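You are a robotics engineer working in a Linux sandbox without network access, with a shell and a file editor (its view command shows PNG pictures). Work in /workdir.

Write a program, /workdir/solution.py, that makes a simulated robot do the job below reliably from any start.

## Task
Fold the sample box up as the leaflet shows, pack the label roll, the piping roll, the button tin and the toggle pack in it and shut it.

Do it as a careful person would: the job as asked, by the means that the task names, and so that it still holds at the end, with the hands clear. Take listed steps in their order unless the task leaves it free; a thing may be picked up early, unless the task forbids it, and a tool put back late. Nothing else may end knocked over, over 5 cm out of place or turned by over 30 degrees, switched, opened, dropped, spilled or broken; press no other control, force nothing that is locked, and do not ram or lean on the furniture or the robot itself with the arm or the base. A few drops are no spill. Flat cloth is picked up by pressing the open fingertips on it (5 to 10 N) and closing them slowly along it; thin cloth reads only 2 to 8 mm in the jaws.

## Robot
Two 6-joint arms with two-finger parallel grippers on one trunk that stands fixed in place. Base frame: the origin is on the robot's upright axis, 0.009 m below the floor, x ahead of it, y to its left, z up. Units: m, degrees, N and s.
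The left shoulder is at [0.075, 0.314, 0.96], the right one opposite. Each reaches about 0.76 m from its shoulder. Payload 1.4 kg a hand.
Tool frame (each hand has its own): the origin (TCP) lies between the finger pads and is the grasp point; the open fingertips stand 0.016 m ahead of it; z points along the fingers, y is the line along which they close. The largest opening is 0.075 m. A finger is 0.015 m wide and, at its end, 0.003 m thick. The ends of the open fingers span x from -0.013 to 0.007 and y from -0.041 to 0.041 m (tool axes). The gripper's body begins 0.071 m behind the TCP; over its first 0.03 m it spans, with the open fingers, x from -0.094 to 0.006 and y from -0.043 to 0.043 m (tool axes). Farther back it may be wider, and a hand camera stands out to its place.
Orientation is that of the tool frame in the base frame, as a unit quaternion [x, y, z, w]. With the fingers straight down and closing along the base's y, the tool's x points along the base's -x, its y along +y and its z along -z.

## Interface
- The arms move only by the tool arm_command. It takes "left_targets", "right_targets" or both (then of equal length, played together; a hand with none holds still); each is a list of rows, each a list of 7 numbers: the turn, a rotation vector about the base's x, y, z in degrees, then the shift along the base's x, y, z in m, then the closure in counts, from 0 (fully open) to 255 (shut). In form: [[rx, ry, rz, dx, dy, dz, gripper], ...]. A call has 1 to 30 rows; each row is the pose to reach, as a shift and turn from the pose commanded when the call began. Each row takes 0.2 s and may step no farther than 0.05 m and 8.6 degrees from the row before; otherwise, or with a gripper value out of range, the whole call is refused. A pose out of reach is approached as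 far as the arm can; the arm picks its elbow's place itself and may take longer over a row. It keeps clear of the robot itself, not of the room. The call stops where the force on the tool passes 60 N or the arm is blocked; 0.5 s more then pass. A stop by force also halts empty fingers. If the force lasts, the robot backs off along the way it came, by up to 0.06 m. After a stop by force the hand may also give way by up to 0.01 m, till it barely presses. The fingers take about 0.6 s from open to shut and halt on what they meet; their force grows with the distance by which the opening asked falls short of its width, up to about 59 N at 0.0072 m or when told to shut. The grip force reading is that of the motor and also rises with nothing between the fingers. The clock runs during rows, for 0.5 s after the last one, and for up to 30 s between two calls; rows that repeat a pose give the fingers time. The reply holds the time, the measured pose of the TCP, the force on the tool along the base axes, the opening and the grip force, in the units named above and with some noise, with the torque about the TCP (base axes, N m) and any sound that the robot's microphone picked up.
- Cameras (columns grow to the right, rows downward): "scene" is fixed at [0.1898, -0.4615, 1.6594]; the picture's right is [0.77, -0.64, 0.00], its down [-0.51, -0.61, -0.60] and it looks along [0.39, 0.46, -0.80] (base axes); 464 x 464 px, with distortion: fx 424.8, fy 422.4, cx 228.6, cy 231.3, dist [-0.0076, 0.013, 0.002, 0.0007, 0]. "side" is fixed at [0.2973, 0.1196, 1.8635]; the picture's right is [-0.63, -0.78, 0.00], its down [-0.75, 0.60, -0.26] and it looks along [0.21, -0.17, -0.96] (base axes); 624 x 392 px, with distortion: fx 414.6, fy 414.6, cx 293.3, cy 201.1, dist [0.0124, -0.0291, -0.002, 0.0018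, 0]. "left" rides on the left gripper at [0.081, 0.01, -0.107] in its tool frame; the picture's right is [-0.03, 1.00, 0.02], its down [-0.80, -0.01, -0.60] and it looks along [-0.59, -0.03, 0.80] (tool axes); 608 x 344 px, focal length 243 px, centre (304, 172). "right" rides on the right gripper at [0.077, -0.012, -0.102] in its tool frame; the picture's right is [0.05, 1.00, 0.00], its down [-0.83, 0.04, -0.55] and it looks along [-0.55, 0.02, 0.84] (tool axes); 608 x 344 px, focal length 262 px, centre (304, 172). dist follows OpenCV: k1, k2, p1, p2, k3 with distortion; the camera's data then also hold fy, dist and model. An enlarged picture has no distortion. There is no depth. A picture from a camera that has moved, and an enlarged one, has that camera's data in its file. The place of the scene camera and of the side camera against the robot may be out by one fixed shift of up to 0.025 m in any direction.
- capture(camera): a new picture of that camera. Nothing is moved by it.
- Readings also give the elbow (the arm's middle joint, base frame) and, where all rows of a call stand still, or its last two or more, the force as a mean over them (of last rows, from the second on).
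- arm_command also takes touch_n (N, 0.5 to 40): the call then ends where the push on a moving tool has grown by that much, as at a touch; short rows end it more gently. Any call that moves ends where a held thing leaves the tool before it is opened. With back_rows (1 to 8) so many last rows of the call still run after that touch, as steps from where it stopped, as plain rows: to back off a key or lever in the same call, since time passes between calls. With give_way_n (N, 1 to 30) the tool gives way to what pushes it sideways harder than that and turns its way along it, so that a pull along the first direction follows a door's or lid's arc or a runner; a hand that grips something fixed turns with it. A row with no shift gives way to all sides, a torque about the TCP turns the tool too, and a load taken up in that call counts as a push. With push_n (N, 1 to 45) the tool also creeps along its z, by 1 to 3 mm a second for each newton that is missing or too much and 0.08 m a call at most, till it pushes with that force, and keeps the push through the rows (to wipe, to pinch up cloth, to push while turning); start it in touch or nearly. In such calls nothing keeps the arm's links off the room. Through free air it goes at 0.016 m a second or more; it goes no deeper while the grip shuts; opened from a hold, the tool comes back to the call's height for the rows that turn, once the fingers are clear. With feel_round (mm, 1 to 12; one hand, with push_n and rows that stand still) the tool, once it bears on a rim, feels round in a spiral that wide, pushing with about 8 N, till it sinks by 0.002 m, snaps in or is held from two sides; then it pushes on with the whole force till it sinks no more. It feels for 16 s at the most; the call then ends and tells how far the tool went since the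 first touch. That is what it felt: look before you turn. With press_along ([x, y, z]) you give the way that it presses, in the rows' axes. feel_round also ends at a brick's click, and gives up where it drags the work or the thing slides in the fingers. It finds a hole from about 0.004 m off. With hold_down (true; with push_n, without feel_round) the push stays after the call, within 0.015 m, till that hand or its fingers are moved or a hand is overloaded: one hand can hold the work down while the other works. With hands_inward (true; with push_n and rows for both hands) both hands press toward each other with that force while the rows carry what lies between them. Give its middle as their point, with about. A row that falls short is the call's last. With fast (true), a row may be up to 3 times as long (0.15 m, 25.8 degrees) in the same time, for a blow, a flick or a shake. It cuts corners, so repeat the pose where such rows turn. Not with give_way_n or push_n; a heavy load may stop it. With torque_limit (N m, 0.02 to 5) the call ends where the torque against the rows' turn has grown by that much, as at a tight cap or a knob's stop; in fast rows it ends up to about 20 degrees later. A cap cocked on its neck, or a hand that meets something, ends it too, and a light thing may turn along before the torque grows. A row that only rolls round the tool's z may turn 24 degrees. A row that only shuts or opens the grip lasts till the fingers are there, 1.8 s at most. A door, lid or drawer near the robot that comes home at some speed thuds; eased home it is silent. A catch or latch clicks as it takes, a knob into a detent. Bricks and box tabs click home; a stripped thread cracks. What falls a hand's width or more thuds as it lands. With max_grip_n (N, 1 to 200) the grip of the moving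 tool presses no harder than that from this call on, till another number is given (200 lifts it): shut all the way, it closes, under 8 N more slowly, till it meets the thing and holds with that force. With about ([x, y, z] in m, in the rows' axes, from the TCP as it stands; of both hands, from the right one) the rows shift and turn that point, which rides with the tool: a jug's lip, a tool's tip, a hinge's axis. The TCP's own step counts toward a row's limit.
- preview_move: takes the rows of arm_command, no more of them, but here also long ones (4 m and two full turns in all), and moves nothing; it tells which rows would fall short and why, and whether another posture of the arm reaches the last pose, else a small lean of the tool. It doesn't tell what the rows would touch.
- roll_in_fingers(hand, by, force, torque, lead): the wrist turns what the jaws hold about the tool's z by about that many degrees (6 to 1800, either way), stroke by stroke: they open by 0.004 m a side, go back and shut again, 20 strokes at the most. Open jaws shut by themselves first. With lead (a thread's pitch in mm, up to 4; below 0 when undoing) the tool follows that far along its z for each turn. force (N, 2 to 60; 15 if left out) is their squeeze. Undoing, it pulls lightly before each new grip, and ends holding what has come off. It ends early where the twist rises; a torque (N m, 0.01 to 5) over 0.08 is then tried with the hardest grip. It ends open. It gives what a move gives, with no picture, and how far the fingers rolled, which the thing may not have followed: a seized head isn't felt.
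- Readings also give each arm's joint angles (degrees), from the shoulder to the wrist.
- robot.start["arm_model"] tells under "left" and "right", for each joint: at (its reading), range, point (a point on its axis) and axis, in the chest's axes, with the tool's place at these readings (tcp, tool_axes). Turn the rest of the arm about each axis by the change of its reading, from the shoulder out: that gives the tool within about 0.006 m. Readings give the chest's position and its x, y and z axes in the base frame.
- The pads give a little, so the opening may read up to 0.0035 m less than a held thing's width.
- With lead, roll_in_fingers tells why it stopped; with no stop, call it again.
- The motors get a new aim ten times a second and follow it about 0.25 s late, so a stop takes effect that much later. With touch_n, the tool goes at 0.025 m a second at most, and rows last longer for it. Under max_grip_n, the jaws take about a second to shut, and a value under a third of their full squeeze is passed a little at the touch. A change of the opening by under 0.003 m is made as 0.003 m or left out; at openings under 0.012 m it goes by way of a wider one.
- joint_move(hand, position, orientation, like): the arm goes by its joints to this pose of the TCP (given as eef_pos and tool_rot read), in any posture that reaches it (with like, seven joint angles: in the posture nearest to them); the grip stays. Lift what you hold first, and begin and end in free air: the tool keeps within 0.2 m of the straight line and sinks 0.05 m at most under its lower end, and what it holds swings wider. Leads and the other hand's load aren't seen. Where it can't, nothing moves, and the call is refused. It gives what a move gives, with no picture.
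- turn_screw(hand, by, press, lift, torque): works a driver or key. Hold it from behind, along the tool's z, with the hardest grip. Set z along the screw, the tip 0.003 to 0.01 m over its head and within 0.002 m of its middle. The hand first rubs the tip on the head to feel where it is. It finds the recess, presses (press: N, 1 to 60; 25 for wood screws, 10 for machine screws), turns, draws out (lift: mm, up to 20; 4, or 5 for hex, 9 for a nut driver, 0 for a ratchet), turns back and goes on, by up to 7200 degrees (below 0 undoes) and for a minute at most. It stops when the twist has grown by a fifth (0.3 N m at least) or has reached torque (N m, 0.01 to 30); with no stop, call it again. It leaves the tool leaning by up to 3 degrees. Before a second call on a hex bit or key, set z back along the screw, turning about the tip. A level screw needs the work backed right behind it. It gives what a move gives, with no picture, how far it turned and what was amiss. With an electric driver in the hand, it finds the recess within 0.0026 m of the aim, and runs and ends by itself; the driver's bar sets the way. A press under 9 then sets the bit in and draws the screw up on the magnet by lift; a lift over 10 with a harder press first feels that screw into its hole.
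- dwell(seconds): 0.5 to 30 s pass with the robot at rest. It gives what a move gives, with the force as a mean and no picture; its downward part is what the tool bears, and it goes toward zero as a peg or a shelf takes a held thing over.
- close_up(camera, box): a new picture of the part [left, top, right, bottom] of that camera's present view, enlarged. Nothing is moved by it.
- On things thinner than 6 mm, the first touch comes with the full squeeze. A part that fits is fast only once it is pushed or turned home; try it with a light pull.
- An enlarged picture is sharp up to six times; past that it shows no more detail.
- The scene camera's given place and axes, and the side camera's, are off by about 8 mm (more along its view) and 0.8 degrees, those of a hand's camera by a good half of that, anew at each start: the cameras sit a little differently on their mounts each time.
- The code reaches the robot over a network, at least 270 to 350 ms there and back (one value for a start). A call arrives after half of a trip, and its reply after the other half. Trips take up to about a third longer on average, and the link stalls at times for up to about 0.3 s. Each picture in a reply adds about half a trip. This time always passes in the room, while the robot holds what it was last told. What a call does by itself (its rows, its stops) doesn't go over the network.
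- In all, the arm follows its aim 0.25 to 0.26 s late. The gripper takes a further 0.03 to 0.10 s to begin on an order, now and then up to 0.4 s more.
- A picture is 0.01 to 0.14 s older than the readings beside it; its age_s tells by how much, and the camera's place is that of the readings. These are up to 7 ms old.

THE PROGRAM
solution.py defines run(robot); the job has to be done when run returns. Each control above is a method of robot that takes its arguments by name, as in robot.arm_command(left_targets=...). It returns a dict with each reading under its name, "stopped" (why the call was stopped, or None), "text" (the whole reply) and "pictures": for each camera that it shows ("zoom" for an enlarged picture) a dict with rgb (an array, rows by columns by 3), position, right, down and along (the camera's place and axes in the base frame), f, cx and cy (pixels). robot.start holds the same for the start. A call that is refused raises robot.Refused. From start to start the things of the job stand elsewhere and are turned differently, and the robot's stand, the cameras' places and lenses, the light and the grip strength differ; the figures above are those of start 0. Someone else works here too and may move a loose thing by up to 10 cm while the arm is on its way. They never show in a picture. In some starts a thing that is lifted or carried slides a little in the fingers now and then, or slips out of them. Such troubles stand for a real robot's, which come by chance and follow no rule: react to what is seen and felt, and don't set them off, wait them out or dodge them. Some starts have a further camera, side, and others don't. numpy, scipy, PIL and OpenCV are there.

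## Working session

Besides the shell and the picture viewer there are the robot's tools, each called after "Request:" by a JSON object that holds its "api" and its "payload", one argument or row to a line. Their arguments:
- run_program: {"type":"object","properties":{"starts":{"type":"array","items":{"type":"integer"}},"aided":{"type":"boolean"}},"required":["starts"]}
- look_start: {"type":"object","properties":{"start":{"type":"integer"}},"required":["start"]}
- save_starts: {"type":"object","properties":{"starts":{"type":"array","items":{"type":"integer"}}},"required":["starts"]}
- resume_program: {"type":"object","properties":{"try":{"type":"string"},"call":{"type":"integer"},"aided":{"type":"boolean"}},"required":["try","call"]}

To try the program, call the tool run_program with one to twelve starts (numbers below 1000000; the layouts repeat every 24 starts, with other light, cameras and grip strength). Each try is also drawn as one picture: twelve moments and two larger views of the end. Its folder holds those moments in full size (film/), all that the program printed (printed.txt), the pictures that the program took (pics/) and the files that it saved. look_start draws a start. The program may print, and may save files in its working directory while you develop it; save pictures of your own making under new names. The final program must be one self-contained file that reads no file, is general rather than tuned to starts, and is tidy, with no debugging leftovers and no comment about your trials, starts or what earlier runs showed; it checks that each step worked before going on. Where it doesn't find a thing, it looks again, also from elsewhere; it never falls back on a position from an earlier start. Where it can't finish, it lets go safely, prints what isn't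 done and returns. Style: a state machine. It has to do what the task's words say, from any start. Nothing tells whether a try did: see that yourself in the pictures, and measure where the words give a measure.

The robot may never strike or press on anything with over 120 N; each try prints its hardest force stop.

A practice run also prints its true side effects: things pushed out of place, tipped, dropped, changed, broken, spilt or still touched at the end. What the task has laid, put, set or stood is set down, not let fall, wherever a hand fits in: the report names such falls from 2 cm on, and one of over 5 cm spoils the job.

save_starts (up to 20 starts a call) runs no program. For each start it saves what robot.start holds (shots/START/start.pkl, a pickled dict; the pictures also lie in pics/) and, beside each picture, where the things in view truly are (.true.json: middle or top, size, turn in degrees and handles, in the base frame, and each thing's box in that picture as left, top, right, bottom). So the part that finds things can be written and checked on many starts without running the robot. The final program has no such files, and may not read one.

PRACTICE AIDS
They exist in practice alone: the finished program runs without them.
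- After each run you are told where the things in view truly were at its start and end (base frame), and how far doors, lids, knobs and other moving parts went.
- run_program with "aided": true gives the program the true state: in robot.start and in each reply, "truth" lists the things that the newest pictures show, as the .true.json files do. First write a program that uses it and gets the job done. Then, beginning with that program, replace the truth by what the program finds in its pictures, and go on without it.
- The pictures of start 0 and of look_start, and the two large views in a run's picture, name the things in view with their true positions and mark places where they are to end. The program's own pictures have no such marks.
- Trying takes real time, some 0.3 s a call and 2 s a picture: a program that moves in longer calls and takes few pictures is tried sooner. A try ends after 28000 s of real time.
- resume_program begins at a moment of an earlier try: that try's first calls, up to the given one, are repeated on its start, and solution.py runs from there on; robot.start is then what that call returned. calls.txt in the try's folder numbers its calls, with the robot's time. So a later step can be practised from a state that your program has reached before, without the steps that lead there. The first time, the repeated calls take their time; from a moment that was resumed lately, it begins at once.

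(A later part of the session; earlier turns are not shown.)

```bash
cd /workdir && cat src/f_job.py
```

```text
# ---------------------------------------------------------------- where the fingers go, in the box frame

DIP, ROLL = -5, 30
FLAT = 10  # a panel that rests lower than this has to be taken from the very table
SPRING_BACK = 0.58  # the part of a bend that a crease keeps
END = {"front": -1, "back": 1}
EAR_BEND = {"front": 151, "back": 156}
LOCKED = {"front wall": 90, "wall top": 82, "inner wall": 97,
          **{f"{flank} {fold}": 89 for flank in FLANK for fold in ("side", "front ear")}}
TUCKING = [(62, 74, 15), (66, 74, 8), (67, 76, 3.5), (68, 85, 3.5), (69, 95, 3.5), (70, 104, 3.5), (73, 104, 3.5),
           (76, 104, 3.5), (78, 102, 3.5)]


def crease_way(fold, facing, tilt, inset, roll, gap=WIDE, press=0, shove=0):
    """One fingertip stands inset from the fold's crease; the other lies outward of it, lifted by the roll."""
    panel = PANELS[fold]
    target = way(vec(-inset, -16 * facing * abs(panel.outward[1]), HALF_CARD),
                 attitude(90 * facing, tilt, -facing * roll), gap, vec(-shove, 0, -press), vec(4, facing * gap / 2, 16))
    return framed(pose(panel.hinge, rot(bearing(*panel.outward[:2]) * Z)), target)


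def plan_stroke(length, inset, angle, furthest):
    """The rolls and the openings of a stroke at a panel, and the angle that it should reach.

    The panel's edge clings to the outer finger and rolls along with it; the jaws close a little too much, which
    keeps up their squeeze. Once the panel is steep enough to slide along the finger, they push it right over.
    """
    if angle < FLAT:
        rolls = np.r_[np.linspace(DIP, 1, 12), np.linspace(3, ROLL, 11)]
        excess = np.interp(rolls, [DIP, 1, 22], [2, 12, 17])
    else:
        rolls = np.linspace(0, ROLL, 15)
        excess = np.interp(rolls, [0, 22], [3, 6])
    slopes = np.degrees(np.arcsin(np.minimum(1, sin(angle) + inset * sin(rolls) / length)))
    tightest = inset * sin(furthest) / sin(furthest - rolls)
    gaps = np.maximum(inset * cos(rolls) + length * cos(slopes) - excess, tightest)
    if slopes[-1] < 68:
        return rolls, gaps, ROLL + slopes[-1] - 10
    return np.r_[rolls, [ROLL] * 5], np.r_[gaps, np.linspace(gaps[-1], tightest[-1], 5)], furthest


def crease_vantage(fold, facing, tilt, angle):
    """From here the panel's edge shows against the table, in a place that tells its angle."""
    return raised(crease_way(fold, facing, tilt, np.interp(angle, [25, 80], [-15, 145]), 0), 65)


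def crease_needs(hand, *stance):
    return {hand: [crease_way(*stance, *settings, press=30) for settings in ((20, -3, WIDE), (40, ROLL, 20))]
            + [crease_vantage(*stance, angle) for angle in (0, 90)]}


def ear_way(flank, end, angle, gap):
    """The fingers lie on both faces of an ear of a raised side."""
    sense, onward = FLANK[flank], END[end]
    reach, twist, tilt = (20, max(angle, 25), 0) if end == "front" else (27, angle, np.interp(angle, [40, 120], [18, 0]))
    return way(vec(88.5 * sense, 68.3 * onward, 22) + reach * vec(-sense * sin(angle), onward * cos(angle), 0),
               attitude(onward * (90 + sense * twist), tilt), gap)


def front_way(wall, top):
    """The leading finger lies against the inner wall's end; the other comes down outside the front wall."""
    angles, lean = (wall, min(top, 90), max(top - 90, 0)), np.interp(wall, [15, 50], [30, 0])
    under = folded("inner wall", vec(40, -169, -HALF_CARD), *angles) + vec(0, 14 * sin(lean) - 3, -14 * cos(lean))
    behind = folded("inner wall", vec(40, -157, -2.5), *angles)
    place = under + np.clip((wall + top - 60) / 25, 0, 1) * (behind - under)
    gap = np.interp(wall, [30, 70], [0, 58]) if top <= 90 else place[1] + np.interp(top, [90, 105, 125], [84, 80, 72])
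    return way(place, attitude(180, 0, -lean), gap, point=TIP - (gap / 2 + 1.2) * Y)


def flap_way(wall, flap, gap, pull=0):
    """The fingers lie on both faces of the raised flap and keep the lid stretched."""
    return way(folded("flap", 264 * Y, wall, 0, flap), attitude(0, 15, wall + flap - 86), gap,
               rot(wall * X) @ vec(0, pull, 0.3 * pull))


def lid_way(wall, lid, reach, off=0):
    """The fingertips lie against the lid's outside, this far above its crease."""
    return way(folded("lid", vec(0, 118.3 + reach, -3.5), wall, lid) + off * Y,
               attitude(0, 10, -np.interp(wall + lid, [60, 120, 180], [62, 35, 30])), 0)


def tuck_way(lid, flap, off):
    return way(folded("flap", vec(0, 265.5, -off), 90, lid, flap), attitude(0, 5, 55), 0)


def packing_ways(hand, thing, column, tilt):
    """A thing's way over the wall to its place: the left hand fills the back row, the right hand the front row."""
    if thing == "toggle pack":
        down, y, heading = (22, 28, 0) if hand == "left" else (-22, -22, 180)
    else:
        down, y, heading = (24, 37, -90) if hand == "left" else (-23, -25, 90)
    x, entry = 35.5 * column, (-145, down) if hand == "left" else (40, -125)
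    axes = attitude(heading, np.clip(tilt, *((-9, -5) if heading == -90 else (-10, 25))))
    return [way(place, axes) for place in vec([*entry, 62], [x, down, 62], [x, down, 10], [x, y, 6.5])]


# ----------------------------------------------------------------------------------------- the job

class Job(Bench):
    """The state machine: each state does one piece of the work, or sees that it is done, and names the next."""

    def survey(self):
        """find the box and the things"""
        self.look_round()
        return "clear_table"

    def clear_table(self):
        """make room for the box"""
        ordered = sorted(THINGS, key=lambda thing: self.things[thing].place[1])
        for hand, index in (("right", 0), ("right", 1), ("left", 3), ("left", 2)):
            if self.put_aside(hand, ordered[index]):
                return "clear_table"
        return "fold_sides"

    def fold_sides(self):
        """fold up the sides"""
        return "fold_sides" if self.crease_any(("right side", "left side"), 79, 146, LID_AWAY) else "fold_ears"

    def fold_ears(self):
        """fold in the ears"""
        holders, needs = {}, {}
        ends = {flank: [end for end in END if self.belief.angle(f"{flank} {end} ear") < 80] for flank in FLANK}
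        for flank in filter(ends.get, FLANK):
            holders[flank] = way(vec(-50 * FLANK[flank], 0, HALF_CARD), attitude(90, 10, -22 * FLANK[flank]), 0, -12 * Z)
            needs[flank] = {OTHER[flank]: [holders[flank]], flank: [
                ear_way(flank, end, angle, 5) for end in ends[flank] for angle in (0, 50, EAR_BEND[end])]}
        if not needs:
            return "fold_front"
        flank = max(needs, key=lambda flank: self.ease_of(needs[flank]))
        if self.bring(needs[flank], LID_AWAY):
            self.hold(OTHER[flank], holders[flank])
            for end in ends[flank]:
                self.bend_ear(flank, end)
            self.arms.park(flank)
            self.visit(OTHER[flank], raised(holders[flank], 80))
        return "fold_ears"

    def fold_front(self):
        """fold up the front wall and roll it over the ears till its tabs click"""
        arms, belief = self.arms, self.belief
        wall, top = belief.angle("front wall"), belief.angle("wall top") + belief.angle("inner wall")
        if wall + top < 17:
            self.crease_any(("inner wall",), 90, 125, LID_AWAY)
            return "fold_front"
        holder = way(vec(-25, -14, HALF_CARD), attitude(90, 4, -38), 0, -20 * Z)
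        presser = way(vec(-65, -67, 49), attitude(90, 4, -65), 0, -16 * Z)
        start = front_way(wall, top)
        if not self.bring({"left": [holder, presser], "right": [shifted(start, -16 * Y), front_way(90, 90)]}, LID_AWAY):
            return "fold_front"

        self.hold("left", holder)
        self.visit("right", shifted(start, vec(0, -16, 60)))
        for fold in ("front wall", "wall top", "inner wall"):
            belief.expect(fold, 35, 14)
        self.work({"right": [shifted(start, -16 * Y), start._replace(push=2 * Y)]}, step=10)
        rising = np.linspace((wall, top), (91, max(top, 22)), 11)[1:]
        tipping = [(90, angle) for angle in (45, 60, 75) if angle > top]
        arms.follow(self.on_box({"right": [front_way(*angles) for angles in (*rising, *tipping)]}), 10)
        arms.go({"left": [arms.here("left")]})
        aside = shifted(presser, vec(-60, 25, 25))
        self.work({"left": [*(shifted(holder, shift) for shift in vec([0, 14, 20], [-15, 24, 70], [-70, 24, 70])), aside]})
        arms.heard = ""
        arms.follow(self.on_box({"right": [front_way(90, angle) for angle in (90, 105, 120, 135, 150, 160, 170, 180)]}), 8)
        arms.go({"right": [arms.here("right", -3 * Z)]})
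        self.work({"left": [shifted(presser, vec(-15, 0, 15))]})
        self.work({"left": [raised(presser, 8), presser._replace(push=-2 * Z), presser]}, step=6, rest=4)
        for gap in (13, 0) * 5:
            if "click" not in arms.heard:
                arms.jaws("right", gap, 25)
        arms.jaws("right", WIDE)
        self.work({"left": [raised(presser, 0), raised(presser, 15), aside]})
        arms.go({"right": [raised(arms.here("right"), 80)]})
        belief.loosen(5, 3)
        if "click" not in arms.heard:
            raise Trouble("the front wall's tabs did not click")
        for fold, angle in LOCKED.items():
            belief.expect(fold, angle, 1)
        self.look("right")
        return "fold_wings"

    def fold_wings(self):
        """fold up the lid's wings"""
        return "fold_wings" if self.crease_any(("right wing", "left wing"), 90, 170, LID_LEFT) else "fold_flap"

    def fold_flap(self):
        """fold up the lid's flap"""
        return "fold_flap" if self.crease_any(("flap",), 64, 125, LID_LEFT) else "raise_back"

    def raise_back(self):
        """fold up the back wall"""
        belief = self.belief
        wall, lid = belief.angle("back wall"), belief.angle("lid")
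        if wall > 38:
            return "pack"
        holder = way(vec(0, 5, HALF_CARD), attitude(0, 10, 32), 0, -22 * Z)
        if self.bring({"right": [holder], "left": [flap_way(0, 74, 0), lid_way(25, 0, 85, 110), lid_way(94, 30, 25)]},
                      LID_LEFT):
            self.hold("right", holder)
            if wall < 10:
                self.lift_lid()
            else:
                self.push_lid((wall + 20, lid + 22, 50), (94, lid + 22, 25))
                self.arms.wait(4)
                self.work({"left": [lid_way(step, lid + 15, 25, 10) for step in np.linspace(85, 50, 5)]}, step=8)
                self.work({"left": [lid_way(50, lid + 15, 25, 110), raised(lid_way(50, 15, 25, 140), 60)]})
            self.visit("right", shifted(holder, vec(0, -45, 85)))
            self.look("left")
        return "raise_back"

    def pack(self):
        """pack the things"""
        for thing, seen in list(self.things.items()):
            place = turned(seen.place - self.belief.mean[:2], -self.belief.mean[3])
            if outside_box(place, (80, 65)) < 0:
                self.packed.append(place)
                del self.things[thing]
        if not self.things:
            return "shut"
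        hand, first = "left" if len(self.packed) < 2 else "right", len(self.packed) % 2 == 0
        nearest = sorted(self.things, key=lambda thing: -SIDE[hand] * self.things[thing].place[1])
        thing = min(nearest[:1 + first], key=THINGS.index)
        needs = {each: [target for column in (1, -1) for target in packing_ways(each, THINGS[0], column, 4)]
                 + packing_ways(each, "toggle pack", -SIDE[each], 4) for each in SIDE}
        if not self.packed and not self.bring(needs, LID_ASLANT):
            return "pack"

        def room(column):
            place = apply(packing_ways(hand, thing, column, 0)[-1].tool, TIP)[:2]
            return min([55, *(norm(place - taken) for taken in self.packed)])

        column = -SIDE[hand] if thing == "toggle pack" else max((SIDE[hand], -SIDE[hand]), key=room)
        entry, above = packing_ways(hand, thing, column, 4)[:2]
        if first:
            self.visit_alone(hand, raised(entry, 20))
        tilt = self.pick(hand, thing, -7 if hand == "left" and thing != "toggle pack" else 4)
        self.put(hand, thing, self.on_box({hand: packing_ways(hand, thing, column, tilt)})[hand])
        self.work({hand: [raised(above, 15), raised(entry, 20)]})
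        self.belief.loosen(3, 2)
        self.look(hand)
        return "pack"

    def shut(self):
        """shut the lid"""
        arms, belief = self.arms, self.belief
        wall, lid = belief.angle("back wall"), belief.angle("lid")
        if wall > 80 and wall + lid > 174:
            return None
        stop, press = way(vec(0, -77, 32), attitude(0, 5, 45), 0), way(vec(0, -50, 49), attitude(0, 5, 35), 0, -10 * Z)
        if not self.bring({"right": [stop, tuck_way(62, 74, 15), tuck_way(78, 102, 0), press],
                           "left": [lid_way(wall, lid, 35, 110), lid_way(90, 30, 35), lid_way(90, 90, 35)]}, LID_LEFT):
            return "shut"

        self.visit_alone("right", shifted(stop, vec(0, -35, 45)))
        self.work({"right": [shifted(stop, -18 * Y), stop]}, step=12)
        self.push_lid((90, max(lid, 25), 35), (90, 62, 35))
        self.work({"right": [way(place, attitude(0, 5, 55)) for place in vec([0, -100, 45], [0, -95, 100])]})
        arms.follow(self.on_box({"left": [lid_way(90, step[0], 35) for step in TUCKING],
                                 "right": [tuck_way(*step) for step in TUCKING]}), 8)
        self.work({"right": [*(way(place, attitude(0, 5, 55)) for place in vec([0, -85, 70], [0, -70, 105])),
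                             shifted(press, vec(0, 5, 50))]})
        self.work({"right": [raised(press, 0), press]}, step=6)
        arms.wait(5)
        self.work({"left": [raised(lid_way(90, 90, 35), 25), raised(lid_way(90, 90, 35, 110), 60)]})
        self.work({"right": [raised(press, 0), shifted(press, vec(0, -10, 30)), shifted(press, vec(0, -90, 40))]}, step=12)
        arms.wait(3)
        belief.loosen(5, 3)
        belief.expect("back wall", 86, 10)
        belief.expect("lid", 92, 15)
        for hand in SIDE:
            self.look(hand)
        return "shut"

    def crease_any(self, folds, enough, furthest, usual):
        """Works on one of these folds that does not yet rest at enough degrees. Tells whether there was one."""
        belief = self.belief
        folds = [fold for fold in folds if belief.angle(fold) < enough]
        if not folds:
            return False

        def merit(option, boxes=None):
            return min(self.ease_of(crease_needs(*option), boxes), 14) - abs(option[3] - 8) / 5

        options = list(product(SIDE, folds, (1, -1), (8, 0, 16, 24)))
        best = max(options, key=lambda option: merit(option) + belief.angle(option[1]) / 10 * (merit(option) > 0))
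        if merit(best) < EASY:
            usual = usual if self.raised_sides() else vec(*usual[:2], belief.mean[3])
            best = max(options, key=lambda option: merit(option, self.boxes_at(usual)))
            if not self.bring(crease_needs(*best), usual):
                return True
        self.crease(best[0], best[1:], furthest)
        return True

    def crease(self, hand, stance, furthest):
        """Bends a panel further up: one finger pins its neighbour down, the other takes its edge and rolls over."""
        arms, belief, fold = self.arms, self.belief, stance[0]
        vantage = crease_vantage(*stance, belief.angle(fold))
        if norm(change_between(arms.here(hand).tool, belief.box @ vantage.tool)) > 40:
            self.visit_alone(hand, vantage)
        panel, angle = PANELS[fold], np.clip(belief.angle(fold), 0, 90)
        inset = min(68 - panel.length * cos(angle), 0.85 * panel.length * sin(furthest - ROLL) / sin(ROLL))
        dip, press, shove = (DIP, 36, 5) if angle < FLAT else (0, 27, 4)

        def at(*settings):
            return crease_way(*stance, inset, *settings)

        def inset_now():
            return (panel.hinge - apply(inv(belief.box) @ arms.here(hand).tool, at(0).point)) @ panel.outward

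        self.work({hand: [raised(at(dip), height) for height in (60, panel.length * sin(angle) + 15)]})
        self.work({hand: [at(dip), at(dip, WIDE, 3)]}, step=6)
        if angle < FLAT:
            for force in np.arange(0.7, 8, 0.7):
                if inset_now() > WIDE - panel.length + 1.5:
                    break
                self.work({hand: [at(dip, WIDE, 3, force)]})
            belief.mean[:3] -= belief.box[:3, :3] @ panel.outward * max(0, inset_now() + panel.length - WIDE)
        inset = inset_now()
        rolls, gaps, reached = plan_stroke(panel.length, inset, angle, furthest)
        belief.loosen(4, 2)
        belief.expect(fold, SPRING_BACK * reached, 10)
        self.work({hand: [at(dip, WIDE, press, shove / 2),
                          *(at(dip, gap, press, shove) for gap in np.arange(gaps[0], WIDE - 2, 3.5)[::-1])]})
        self.work({hand: [at(roll, gap, press, shove) for roll, gap in zip(rolls, gaps)]})
        arms.wait(5)
        opening = [at(ROLL, *step) for step in np.linspace((gaps[-1], press), (WIDE, 15), 7)]
        self.work({hand: [*opening, at(ROLL - 4), raised(at(10), 25), raised(at(0), 60),
                          crease_vantage(*stance, belief.angle(fold))]})
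        self.look(hand)

    def bend_ear(self, flank, end):
        """Twists an ear far enough inward, loosely between the fingers, for it to spring back square."""
        arms, hand, fold, furthest = self.arms, flank, f"{flank} {end} ear", EAR_BEND[end]
        angle = self.belief.angle(fold)

        def sweep(start, finish):
            return [ear_way(flank, end, step, 5) for step in np.linspace(start, finish, 9)]

        self.visit(hand, raised(ear_way(flank, end, angle, 40), 55))
        self.work({hand: [ear_way(flank, end, angle, 40)]}, step=12)
        taken = max(angle, 25 * (end == "front"))
        self.work({hand: [ear_way(flank, end, *step) for step in np.linspace((angle, 40), (taken, 5), 6)]
                   + sweep(taken, furthest)})
        gripped = 1 < arms.jaws(hand, 0, 15) < 6
        arms.wait(4)
        arms.jaws(hand, 5)
        off = ear_way(flank, end, 86, 30)
        self.work({hand: [*sweep(furthest, 86), off, off, raised(off, 55)]})
        if not gripped:
            raise Trouble(f"the {fold} is not between the fingers")
        self.belief.expect(fold, SPRING_BACK * furthest, 2)
        self.belief.loosen(2, 2)

    def lift_lid(self):
        """Lifts the stretched lid by its flap, so that the back wall keeps off the table."""
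        arms, flap = self.arms, self.belief.angle("flap")
        self.visit("left", raised(flap_way(0, flap, 40), 60))
        self.work({"left": [flap_way(0, flap, 40)]}, step=12)
        if not 1 < arms.jaws("left", 0, 20) < 7:
            raise Trouble("the flap is not between the fingers")
        self.belief.expect("back wall", 25, 8)
        self.belief.expect("lid", 2, 4)
        self.work({"left": [flap_way(wall, flap - wall / 6, 0, min(4, wall / 6)) for wall in np.linspace(0, 60, 21)]})
        arms.wait(4)
        self.work({"left": [flap_way(wall, flap - 5, 0) for wall in (52, 44, 36)]})
        arms.jaws("left", 40)
        self.work({"left": [shifted(flap_way(36, flap, 40), vec(0, -15, 50)), way(vec(0, 300, 170), attitude(0, 10, -30))]})

    def push_lid(self, *stages):
        """Gets under the lid near its end and pushes it up through stages: the wall's angle, the lid's, and the reach."""
        wall, lid = self.belief.angle("back wall"), self.belief.angle("lid")
        start = wall, lid, np.interp(wall + lid, [40, 65], [85, 35])
        self.visit("left", raised(lid_way(*start, 110), 40))
        self.work({"left": [lid_way(*start, off) for off in (110, 25)]})
        self.belief.expect("back wall", 52, 10)
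        self.belief.expect("lid", SPRING_BACK * stages[-1][1], 10)
        for stage in stages:
            self.arms.follow(self.on_box({"left": [lid_way(*step) for step in np.linspace(start, stage, 6)]}), 10)
            start = stage
```

```bash
cd /workdir && cat src/d_motion.py src/e_bench.py
```

```text
# ------------------------------------------------------------------------------------------ moving

Way = namedtuple("Way", "tool gap push point")
Way.__doc__ = "A true pose of the tool, its opening (None: as it is) and the force that a point of it exerts."
FLEX = vec(0.1, 0.135, 0.11, 0, 0, 0)  # how much each link bends unseen, as a part of what its joint gives
MOST_LEAD = 14  # by which a joint's command may lie beyond the joint


def way(place, axes, gap=None, push=ZERO, point=TIP):
    """The way point that puts a point of the tool at a place."""
    return Way(pose(place - axes @ point, axes), gap, push, point)


def framed(frame, target):
    return target._replace(tool=frame @ target.tool, push=frame[:3, :3] @ target.push)


def shifted(target, shift):
    return target._replace(tool=pose(shift) @ target.tool, push=ZERO)


def raised(target, height):
    return shifted(target, height * Z)


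def giving(hand, joints, target):
    """How far each joint gives under the way point's force."""
    angles = np.degrees(levers(hand, joints, target.point) @ target.push / JOINT_STIFFNESS)
    return angles / max(1, abs(angles).max() / MOST_LEAD)


class Arms:
    """Moves the soft arms along true poses, allowing for joint friction and for the forces wanted."""

    def __init__(self, robot, belief):
        self.robot, self.belief = robot, belief
        self.reply = robot.start
        self.command = {hand: self.read(hand) for hand in SIDE}
        self.aim = {hand: Way(self.read(hand), WIDE, ZERO, TIP) for hand in SIDE}
        self.heard, self.stopped_at = "", {}

    def call(self, control, **arguments):
        reply = getattr(self.robot, control)(**arguments)
        self.heard += "".join(line for line in reply["text"].splitlines() if "heard" in line)
        if "left_eef_pos" in reply:
            self.reply = reply
        return reply

    def read(self, hand):
        axes = Rotation.from_quat(self.reply[hand + "_tool_rot"]).as_matrix()
        return pose(1000 * vec(*self.reply[hand + "_eef_pos"]), axes)

    def gap(self, hand):
        return 1000 * self.reply[hand + "_finger_gap"]

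    def unbent(self, hand):
        """What the hand would read where it is, if its load did not bend the links."""
        joints = joints_for(hand, self.read(hand))
        return chain(hand, joints - FLEX * giving(hand, joints, self.aim[hand]))[0]

    def here(self, hand, push=ZERO):
        """The way point at which the hand is now."""
        return Way(self.belief.true_pose(hand, self.unbent(hand)), None, push, self.aim[hand].point)

    def view(self, hand):
        return View(hand, self.call("capture", camera=hand)["pictures"][hand], self.read(hand))

    def wait(self, seconds):
        self.call("dwell", seconds=seconds)

    def jaws(self, hand, gap, force=200):
        """Opens or shuts the jaws on the spot and gives the opening that they come to."""
        self.aim[hand] = self.aim[hand]._replace(gap=gap)
        self.play([{hand: (self.command[hand], gap)}], max_grip_n=force)
        return self.gap(hand)

    def go(self, paths, step=25, turn=5, rest=1, **options):
        """Takes each hand through its way points; two hands keep time with each other."""
        aims = {hand: [self.aim[hand]] for hand in paths}
        for targets in zip(*paths.values()):
            legs = {}
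            for hand, target in zip(paths, targets):
                start = aims[hand][-1]
                tool = self.belief.reading_for(hand, target.tool)
                legs[hand] = start, target._replace(tool=tool, gap=start.gap if target.gap is None else target.gap)
            count = max(max(strides(start.tool, end.tool, step, turn), int(norm(end.push - start.push) / 2.5))
                        for start, end in legs.values())
            for (hand, (start, end)), part in product(legs.items(), np.arange(1, count + 1) / count):
                aims[hand].append(Way(blend(start.tool, end.tool, part), start.gap + part * (end.gap - start.gap),
                                      start.push + part * (end.push - start.push), end.point))
        commands = [self.commands_for(hand, path[1:]) for hand, path in aims.items()]
        rows = [dict(zip(aims, row)) for row in zip(*commands)]
        self.aim.update({hand: path[-1] for hand, path in aims.items()})
        self.play(rows + rows[-1:] * rest, **options)

    def follow(self, paths, limit):
        """Goes through way points against a load, of up to limit, that it learns from how the hands lag."""
        for targets in zip(*paths.values()):
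            pushed = {}
            for hand, target in zip(paths, targets):
                aim, read = self.aim[hand], self.unbent(hand)
                arms = levers(hand, joints_for(hand, read), aim.point)
                give = 1000 * arms.T @ (arms / JOINT_STIFFNESS[:, None])
                push = aim.push + 0.7 * np.linalg.solve(give, apply(aim.tool, aim.point) - apply(read, aim.point))
                pushed[hand] = [target._replace(push=push * limit / max(limit, norm(push)))]
            self.go(pushed, step=6)

    def commands_for(self, hand, aims):
        """The commands under which the joints come to these aims against their friction and the load."""
        commands, last, sense = [], joints_for(hand, self.read(hand)), np.zeros(6)
        least = min(0, slack(hand, self.aim[hand].tool), slack(hand, self.read(hand))) - 2
        for aim in aims:
            if slack(hand, aim.tool) < least:
                raise Trouble(f"the {hand} hand cannot reach its work")
            joints = joints_for(hand, aim.tool)
            load = giving(hand, joints, aim)
            joints += FLEX * load
            moved = abs(joints - last) > 0.1
            sense[moved], last[moved] = np.sign(joints - last)[moved], joints[moved]
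            friction = vec(0.3, 0.3, 0.62, 0.5, 0.55, 0.5)
            friction += abs(weight_torques(hand, joints)) * vec(0, 0.11, 0, 0.4, 0, 0)
            lead = sense * friction + load - vec(0, 0.17, 0.13, 0, 0, 0)
            commands.append((chain(hand, np.clip(joints + lead, *JOINT_RANGE))[0], aim.gap))
        return commands

    def play(self, rows, **options):
        """Sends rows of commanded poses and openings, and takes them up again after a stop."""
        stops = 0
        pressing = {hand: (self.command[hand], aim.gap) for hand, aim in self.aim.items() if aim.push.any()}
        while rows:
            rows = self.divided(rows, *((15, 3) if stops else (49, 7.5)))
            targets = {hand + "_targets": [self.row(hand, *row[hand]) for row in rows[:30]] for hand in rows[0]}
            reply = self.call("arm_command", **targets, **options)
            if "out of reach" in reply["text"]:
                for hand in rows[0]:
                    self.settle(hand)
                raise Trouble("an arm could not follow its path")
            if not reply["stopped"]:
                self.command.update({hand: tool for hand, (tool, _) in rows[:30][-1].items()})
                rows = rows[30:]
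                continue
            stops += 1
            self.stopped_at = {hand: self.read(hand) for hand in SIDE}
            self.command.update(self.stopped_at)
            if stops > 3:
                self.aim.update({hand: Way(self.read(hand), self.aim[hand].gap, ZERO, TIP) for hand in SIDE})
                raise Trouble("an arm is blocked")
            done = next((int(word) for word in reply["stopped"].split() if word.isdigit()), 1)
            rows = [{**pressing, **row} for row in rows[min(done, len(rows)) - 1:]]

    def divided(self, rows, step, turn):
        result, last = [], dict(self.command)
        for row in rows:
            count = max(strides(last[hand], tool, step, turn) for hand, (tool, _) in row.items())
            result += [{hand: (blend(last[hand], tool, part), gap) for hand, (tool, gap) in row.items()}
                       for part in np.arange(1, count + 1) / count]
            last = {hand: tool for hand, (tool, _) in row.items()}
        return result

    def row(self, hand, tool, gap):
        change = change_between(self.command[hand], tool)
        return np.r_[change[3:], change[:3] / 1000, 255 * np.clip(1 - gap / WIDE, 0, 1)].tolist()

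    def settle(self, hand):
        """Makes the pose that the hand reads its commanded one."""
        tool = self.command[hand] = self.read(hand)
        self.aim[hand] = Way(tool, self.aim[hand].gap, ZERO, TIP)
        try:
            self.call("joint_move", hand=hand, position=(tool[:3, 3] / 1000).tolist(),
                      orientation=Rotation.from_matrix(tool[:3, :3]).as_quat().tolist())
        except self.robot.Refused:
            pass

    def travel(self, hand, target, height=75):
        """Goes to a way point with the fingertips at least this high over the table on the way."""
        start = self.here(hand)
        ends = [raised(end, max(0, self.belief.table + height - apply(end.tool, TIP)[2])) for end in (start, target)]
        lowest = min(end.tool[2, 3] for end in ends)
        tools = [chain(hand, joints)[0] for joints in np.linspace(*[joints_for(hand, end.tool) for end in ends], 7)]
        swing = [raised(target._replace(tool=tool), max(0, lowest - tool[2, 3])) for tool in tools[1:]]
        self.go({hand: [start, ends[0], *swing, target]}, step=40, turn=7)

    def park(self, hand, height=90):
        spot = way(vec(270, 370 * SIDE[hand], self.belief.table + 185), attitude(0, -5))
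        if norm(self.here(hand).tool[:3, 3] - spot.tool[:3, 3]) > 25:
            self.travel(hand, spot, height)


# ----------------------------------------------------------------------------------- handling things

# Where the box is best worked on: x, y, yaw.
LID_AWAY, LID_ASLANT, LID_LEFT = vec(410, 30, -90), vec(400, 0, -50), vec(390, -50, 0)
WORK_CENTRE, WORK_WIDTH = vec(430, 30), 660
EASY = 5


class Bench:
    """Looks at the table, and moves the box and the things to where the hands can work on them."""

    def __init__(self, robot):
        self.belief = Belief()
        self.arms = Arms(robot, self.belief)
        self.desk, self.things, self.packed, self.calibrated = None, {}, [], set()

    def view(self, hand):
        view = self.arms.view(hand)
        if hand not in self.calibrated and self.arms.gap(hand) > 70:
            if self.belief.see_fingertips(view, self.arms.gap(hand)):
                self.calibrated.add(hand)
        return view

    def view_from(self, hand, x, y, height, heading, tilt, lean=0):
        """A view from a place that is given for the left hand, and mirrored for the right one."""
        side = SIDE[hand]
        self.arms.travel(hand, way(vec(x, side * y, self.belief.table + height),
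                                   attitude(side * heading, tilt, side * lean), 0 if hand in self.calibrated else WIDE))
        return self.view(hand)

    def look_round(self):
        """Finds the box, the table's edges, the leaflet's stand and the things."""
        arms, belief, views, found = self.arms, self.belief, [], 0
        for hand in sorted(SIDE, key=lambda hand: -SIDE[hand] * arms.read(hand)[1, 3]):
            arms.park(hand)
        for hand in SIDE:
            for spot in ((290, 130, 190, -15, -8), (400, 150, 110, -30, 20, -30), (370, 80, 110, 0, 25, 25)):
                views.append(self.view_from(hand, *spot))
                found += found and belief.see_box(views[-1]) or belief.see_box(views[-1], search=True)
            for spot in ((410, 280, 170, -90, -15), (350, 200, 170, 65, -10), (270, 370, 185, 0, -12)):
                views.append(self.view_from(hand, *spot))
                found += found and belief.see_box(views[-1])
        if found < 6:
            self.belief = arms.belief = Belief()
            self.calibrated.clear()
            raise Trouble("the box is not to be seen")
        self.desk = Desk(belief, views)
        places = grid((430, 0), (330, 600), 3)
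        allowed = np.minimum(self.desk.support(places), self.desk.clearance(places)) > 10
        self.things = {thing: sight(belief, views, thing, places, allowed) for thing in THINGS}

    def look(self, hand):
        """Finds the box from where the hand is."""
        view = self.view(hand)
        if self.belief.see_box(view):
            return
        self.belief.loosen(40, 12)
        if not self.belief.see_box(view, search=True):
            raise Trouble("the box is not where it was")

    def on_box(self, paths):
        return {hand: [framed(self.belief.box, target) for target in path] for hand, path in paths.items()}

    def work(self, paths, **options):
        """Goes through way points that are given in the box frame."""
        self.arms.go(self.on_box(paths), **options)

    def visit(self, hand, target):
        """Takes the hand to a way point in the box frame and looks from there."""
        self.arms.travel(hand, framed(self.belief.box, target))
        self.look(hand)

    def visit_alone(self, hand, target):
        self.arms.park(OTHER[hand])
        self.visit(hand, target)

    def hold(self, hand, target):
        """Pins the box down with the fingertips."""
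        self.visit_alone(hand, raised(target, 70))
        self.work({hand: [raised(target, 15), target._replace(push=-3 * Z)]}, step=12)
        self.arms.go({hand: [self.arms.here(hand, target.push)]})

    def ease(self, hand, target, frames=np.eye(4)):
        """The hand's room at a way point: degrees to a joint's stop, or as much for 3 mm to an obstacle.

        A hand that presses down needs the table under both fingers, and is commanded nearer to the robot's body.
        """
        tools, press = frames @ target.tool, max(0, -target.push[2])
        corners = HAND_CORNERS @ np.swapaxes(tools[..., :3, :3], -1, -2) + tools[..., None, :3, 3]
        places = corners[..., :2]
        free = np.min([self.desk.clearance(places), norm(places - SHOULDER[hand][:2], axis=-1) - 85,
                       outside_box(corners[..., ::2] - press * vec(1.5, 2.5), BODY) - BODY_MARGIN], (0, -1))
        if press:
            free = np.minimum(free, self.desk.support(places[..., :2, :]).min(-1))
        return np.minimum(slack(hand, tools), free / 3)

    def ease_of(self, needs, boxes=None):
        """The least room of the hands on their way points, which are given in the box frame."""
        boxes = self.belief.box if boxes is None else boxes
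        return np.min([self.ease(hand, target, boxes) for hand, targets in needs.items() for target in targets], 0)

    def apart(self, places, but=None):
        """How far places lie from the things on the table, but for one."""
        return np.min([np.full(places.shape[:-1], 100), *(norm(places - seen.place, axis=-1) - THING_RADIUS
                                                          for thing, seen in self.things.items() if thing != but)], 0)

    def crowding(self, states):
        """By how much the box, at each x, y and yaw, comes too near to other things or to the table's edge."""
        outline = edge_points(panel_poses(np.eye(4), self.belief.mean[4:]), slice(None, None, 10))[:, :2]
        places = states[..., None, :2] + turned(outline, states[..., 2:])
        free = np.min([self.desk.clearance(places), places[..., 0] - 90, self.apart(places)], (0, -1))
        return np.maximum(0, 25 - free) + np.maximum(0, 50 - self.desk.support(states[..., :2]))

    def boxes_at(self, states):
        return flat_pose(states[..., 0], states[..., 1], self.belief.mean[2], states[..., 2])

    def bring(self, needs, usual):
        """Moves the box, unless the hands can reach these way points where it is. Tells whether they can."""
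        def comfort(states):
            return np.minimum(self.ease_of(needs, self.boxes_at(states)), 14) - self.crowding(states) / 2

        goal = optimise(lambda states: comfort(states) - norm((states - usual) / [60, 60, 20], axis=-1),
                        usual, vec(110, 150, 40 if self.raised_sides() else 0), 150)
        now = self.belief.mean[Belief.PLANAR]
        if comfort(now) > min(EASY, comfort(goal) - 3) and abs(wrap(now[2] - goal[2])) < 35:
            return True
        self.carry(self.route(now, goal))
        return False

    def route(self, start, goal):
        """The states through which the box gets to the goal, swerving round what is in its way."""
        parts = np.linspace(0, 1, 17)[:, None]

        def routes(swerves, end):
            return start + parts * (end - start) + swerves[..., None, :] * np.sqrt(4 * parts * (1 - parts))

        def merit(states):
            astray = np.maximum(0, norm(states[..., :2] - WORK_CENTRE, axis=-1) - 100).sum(-1)
            return -self.crowding(states).sum(-1) - (norm(np.diff(states, axis=-2), axis=-1).sum(-1) + astray) / 10

        turn = wrap(goal[2] - start[2])
        ends = [vec(*goal[:2], start[2] + by) for by in (turn - 360, turn, turn + 360) if abs(by) < 220]
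        return max((routes(optimise(lambda swerves: merit(routes(swerves, end)), ZERO, vec(100, 150, 20), 30), end)
                    for end in ends), key=merit)

    def raised_sides(self):
        return [flank for flank in FLANK if self.belief.angle(flank + " side") > 55]

    def carry(self, route):
        """Slides the box as far along the route as one grip allows: by a raised side, else by pressing on it."""
        arms, belief, boxes, sides = self.arms, self.belief, self.boxes_at(route), self.raised_sides()
        if not sides:
            grips = product(SIDE, [vec(0, y, HALF_CARD) for y in (40, 90)], range(-90, 270, 45), (-12, 0, 12, 25))
        elif belief.angle("back wall") < 10:
            grips = product(SIDE, [vec(88 * FLANK[side], 0, 22) for side in sides], (-90, 90), (-12, 0, 12, 25))
        else:
            grips = product(["right"], [vec(87 * FLANK[side], -40, 28) for side in sides], [90], (0, 12, 25))
        options = []
        for hand, place, heading, tilt in grips:
            grip = way(place, attitude(heading, tilt))
            room = np.minimum.accumulate(self.ease(hand, grip, boxes))
            count = np.count_nonzero(room > EASY)
            options.append((count, room[count - 1] - abs(tilt) / 3, hand, grip))
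        count, _, hand, grip = max(options, key=lambda option: option[:2])
        if count < 2:
            raise Trouble("the box cannot be moved")

        opening = 40 if sides else WIDE
        self.visit_alone(hand, raised(grip, 55)._replace(gap=opening))
        if sides:
            push = -Z
            self.work({hand: [grip]}, step=12)
            if not 1 < arms.jaws(hand, 0, 25) < 7:
                raise Trouble("the box's side is not between the fingers")
        else:
            push = 4 * unit(boxes[-1, :3, 3] - boxes[0, :3, 3]) - 8 * Z
            self.work({hand: [grip, grip._replace(push=-8 * Z)]}, step=12)
        belief.mean[Belief.PLANAR] = route[count - 1]
        belief.loosen(8, 4)
        for side in sides:
            belief.expect(side + " side", belief.angle(side + " side"), 2)
        arms.go({hand: [framed(box, grip)._replace(push=push) for box in boxes[1:count]]}, step=15)
        arms.jaws(hand, opening)
        self.visit(hand, raised(grip, 70))

    def grasp_for(self, hand, thing, liked_tilt=4):
        """The way point at which the hand best takes the thing, its tilt and its merit."""
        _, place, yaw = self.things[thing]
        straight, options = bearing(*place - SHOULDER[hand][:2]), []
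        headings = yaw + vec(0, 180) if thing == "toggle pack" else straight + np.arange(-90, 91, 30)
        for heading, tilt in product(headings, range(-24, 41, 8)):
            grasp = way(vec(*place, self.belief.table + 5), attitude(heading, tilt), WIDE)
            fingers = apply(grasp.tool, vec([-10, -42, 10], [-10, 42, 10]))[:, :2]
            room = min(self.ease(hand, grasp), 14, self.apart(fingers, thing).min())
            options.append((grasp, tilt, room - abs(tilt - liked_tilt) / 3 - abs(wrap(heading - straight)) / 40))
        return max(options, key=lambda option: option[2])

    def find(self, hand, thing):
        """Looks for the thing from ever higher over where it was, till the hand is right above it."""
        for height in (50, 50, 170, 50, 50):
            known = self.things[thing].place
            self.arms.travel(hand, raised(self.grasp_for(hand, thing)[0], height), 55)
            seen = sight(self.belief, [self.view(hand)], thing, grid(known, (130, 130), 3))
            if seen.likeness > 0.5:
                self.things[thing] = seen
                if norm(seen.place - known) < 20 and height == 50:
                    return
        raise Trouble(f"the {thing} is not to be seen")

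    def pick(self, hand, thing, liked_tilt=4):
        """Takes the thing between the fingers and gives the hand's tilt."""
        self.arms.park(OTHER[hand])
        self.find(hand, thing)
        grasp, tilt, _ = self.grasp_for(hand, thing, liked_tilt)
        self.arms.go({hand: [raised(grasp, 28), grasp]}, step=10)
        if self.arms.jaws(hand, 0, 6 if "roll" in thing else 10) < 8:
            raise Trouble(f"the {thing} is not between the fingers")
        return tilt

    def put(self, hand, thing, path):
        """Carries the thing low over the table to the path, sets it down at its end and looks whether it lies there."""
        arms = self.arms
        arms.stopped_at = {hand: arms.read(hand)}

        def check_grip():
            if arms.gap(hand) < 8:
                place = apply(self.belief.true_pose(hand, arms.stopped_at[hand]), TIP)[:2]
                self.things[thing] = self.things[thing]._replace(place=place)
                raise Trouble(f"the {thing} slipped out of the fingers")

        arms.travel(hand, path[0], 35)
        check_grip()
        arms.go({hand: [*path[1:], path[-1]._replace(push=-2 * Z)]}, step=10)
        check_grip()
        arms.jaws(hand, 62 if "roll" in thing else arms.gap(hand) + 11)
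        place = apply(path[-1].tool, TIP)[:2]
        self.things[thing] = Sighting(1, place, bearing(*path[-1].tool[:2, 0]))
        arms.go({hand: [arms.here(hand), raised(arms.here(hand), 55)]}, step=15)
        sight(self.belief, [self.view(hand)], thing, grid(place, (60, 60), 3))

    def parking_merit(self, hand, thing, places, tilts):
        """How well places suit the thing: out of the box's way, on the table, apart from the rest and in reach."""
        headings = bearing(*(places - SHOULDER[hand][:2]).T)
        frames = flat_pose(*places.T, self.belief.table + 5, headings)
        room = np.min([self.ease(hand, way(ZERO, attitude(0, tilt)), frames) for tilt in tilts], 0)
        apart = self.apart(places, thing)
        return np.minimum(0, [2 * (room - 12), self.desk.support(places) - 50, (apart - 65) / 2, 520 - places[..., 0],
                              (SIDE[hand] * (places[..., 1] - WORK_CENTRE[1]) - WORK_WIDTH / 2) / 3]).sum(0)

    def put_aside(self, hand, thing):
        """Moves the thing out of the box's way, if it has to be. Tells whether it had to."""
        start, tilt = self.things[thing].place, self.grasp_for(hand, thing)[1]

        def best_place():
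            return optimise(lambda places: self.parking_merit(hand, thing, places, (4, tilt))
                            - norm(places - start, axis=-1) / 50, vec(380, 400 * SIDE[hand]), vec(170, 150), 100)

        now, then = self.parking_merit(hand, thing, vec(start, best_place()), (np.clip(tilt, -8, 16),))
        if now > then - 12:
            return False
        tilt = self.pick(hand, thing)
        place = best_place()
        target = way(vec(*place, self.belief.table + 5), attitude(bearing(*place - SHOULDER[hand][:2]), tilt))
        self.put(hand, thing, [raised(target, 30), target])
        return True
```

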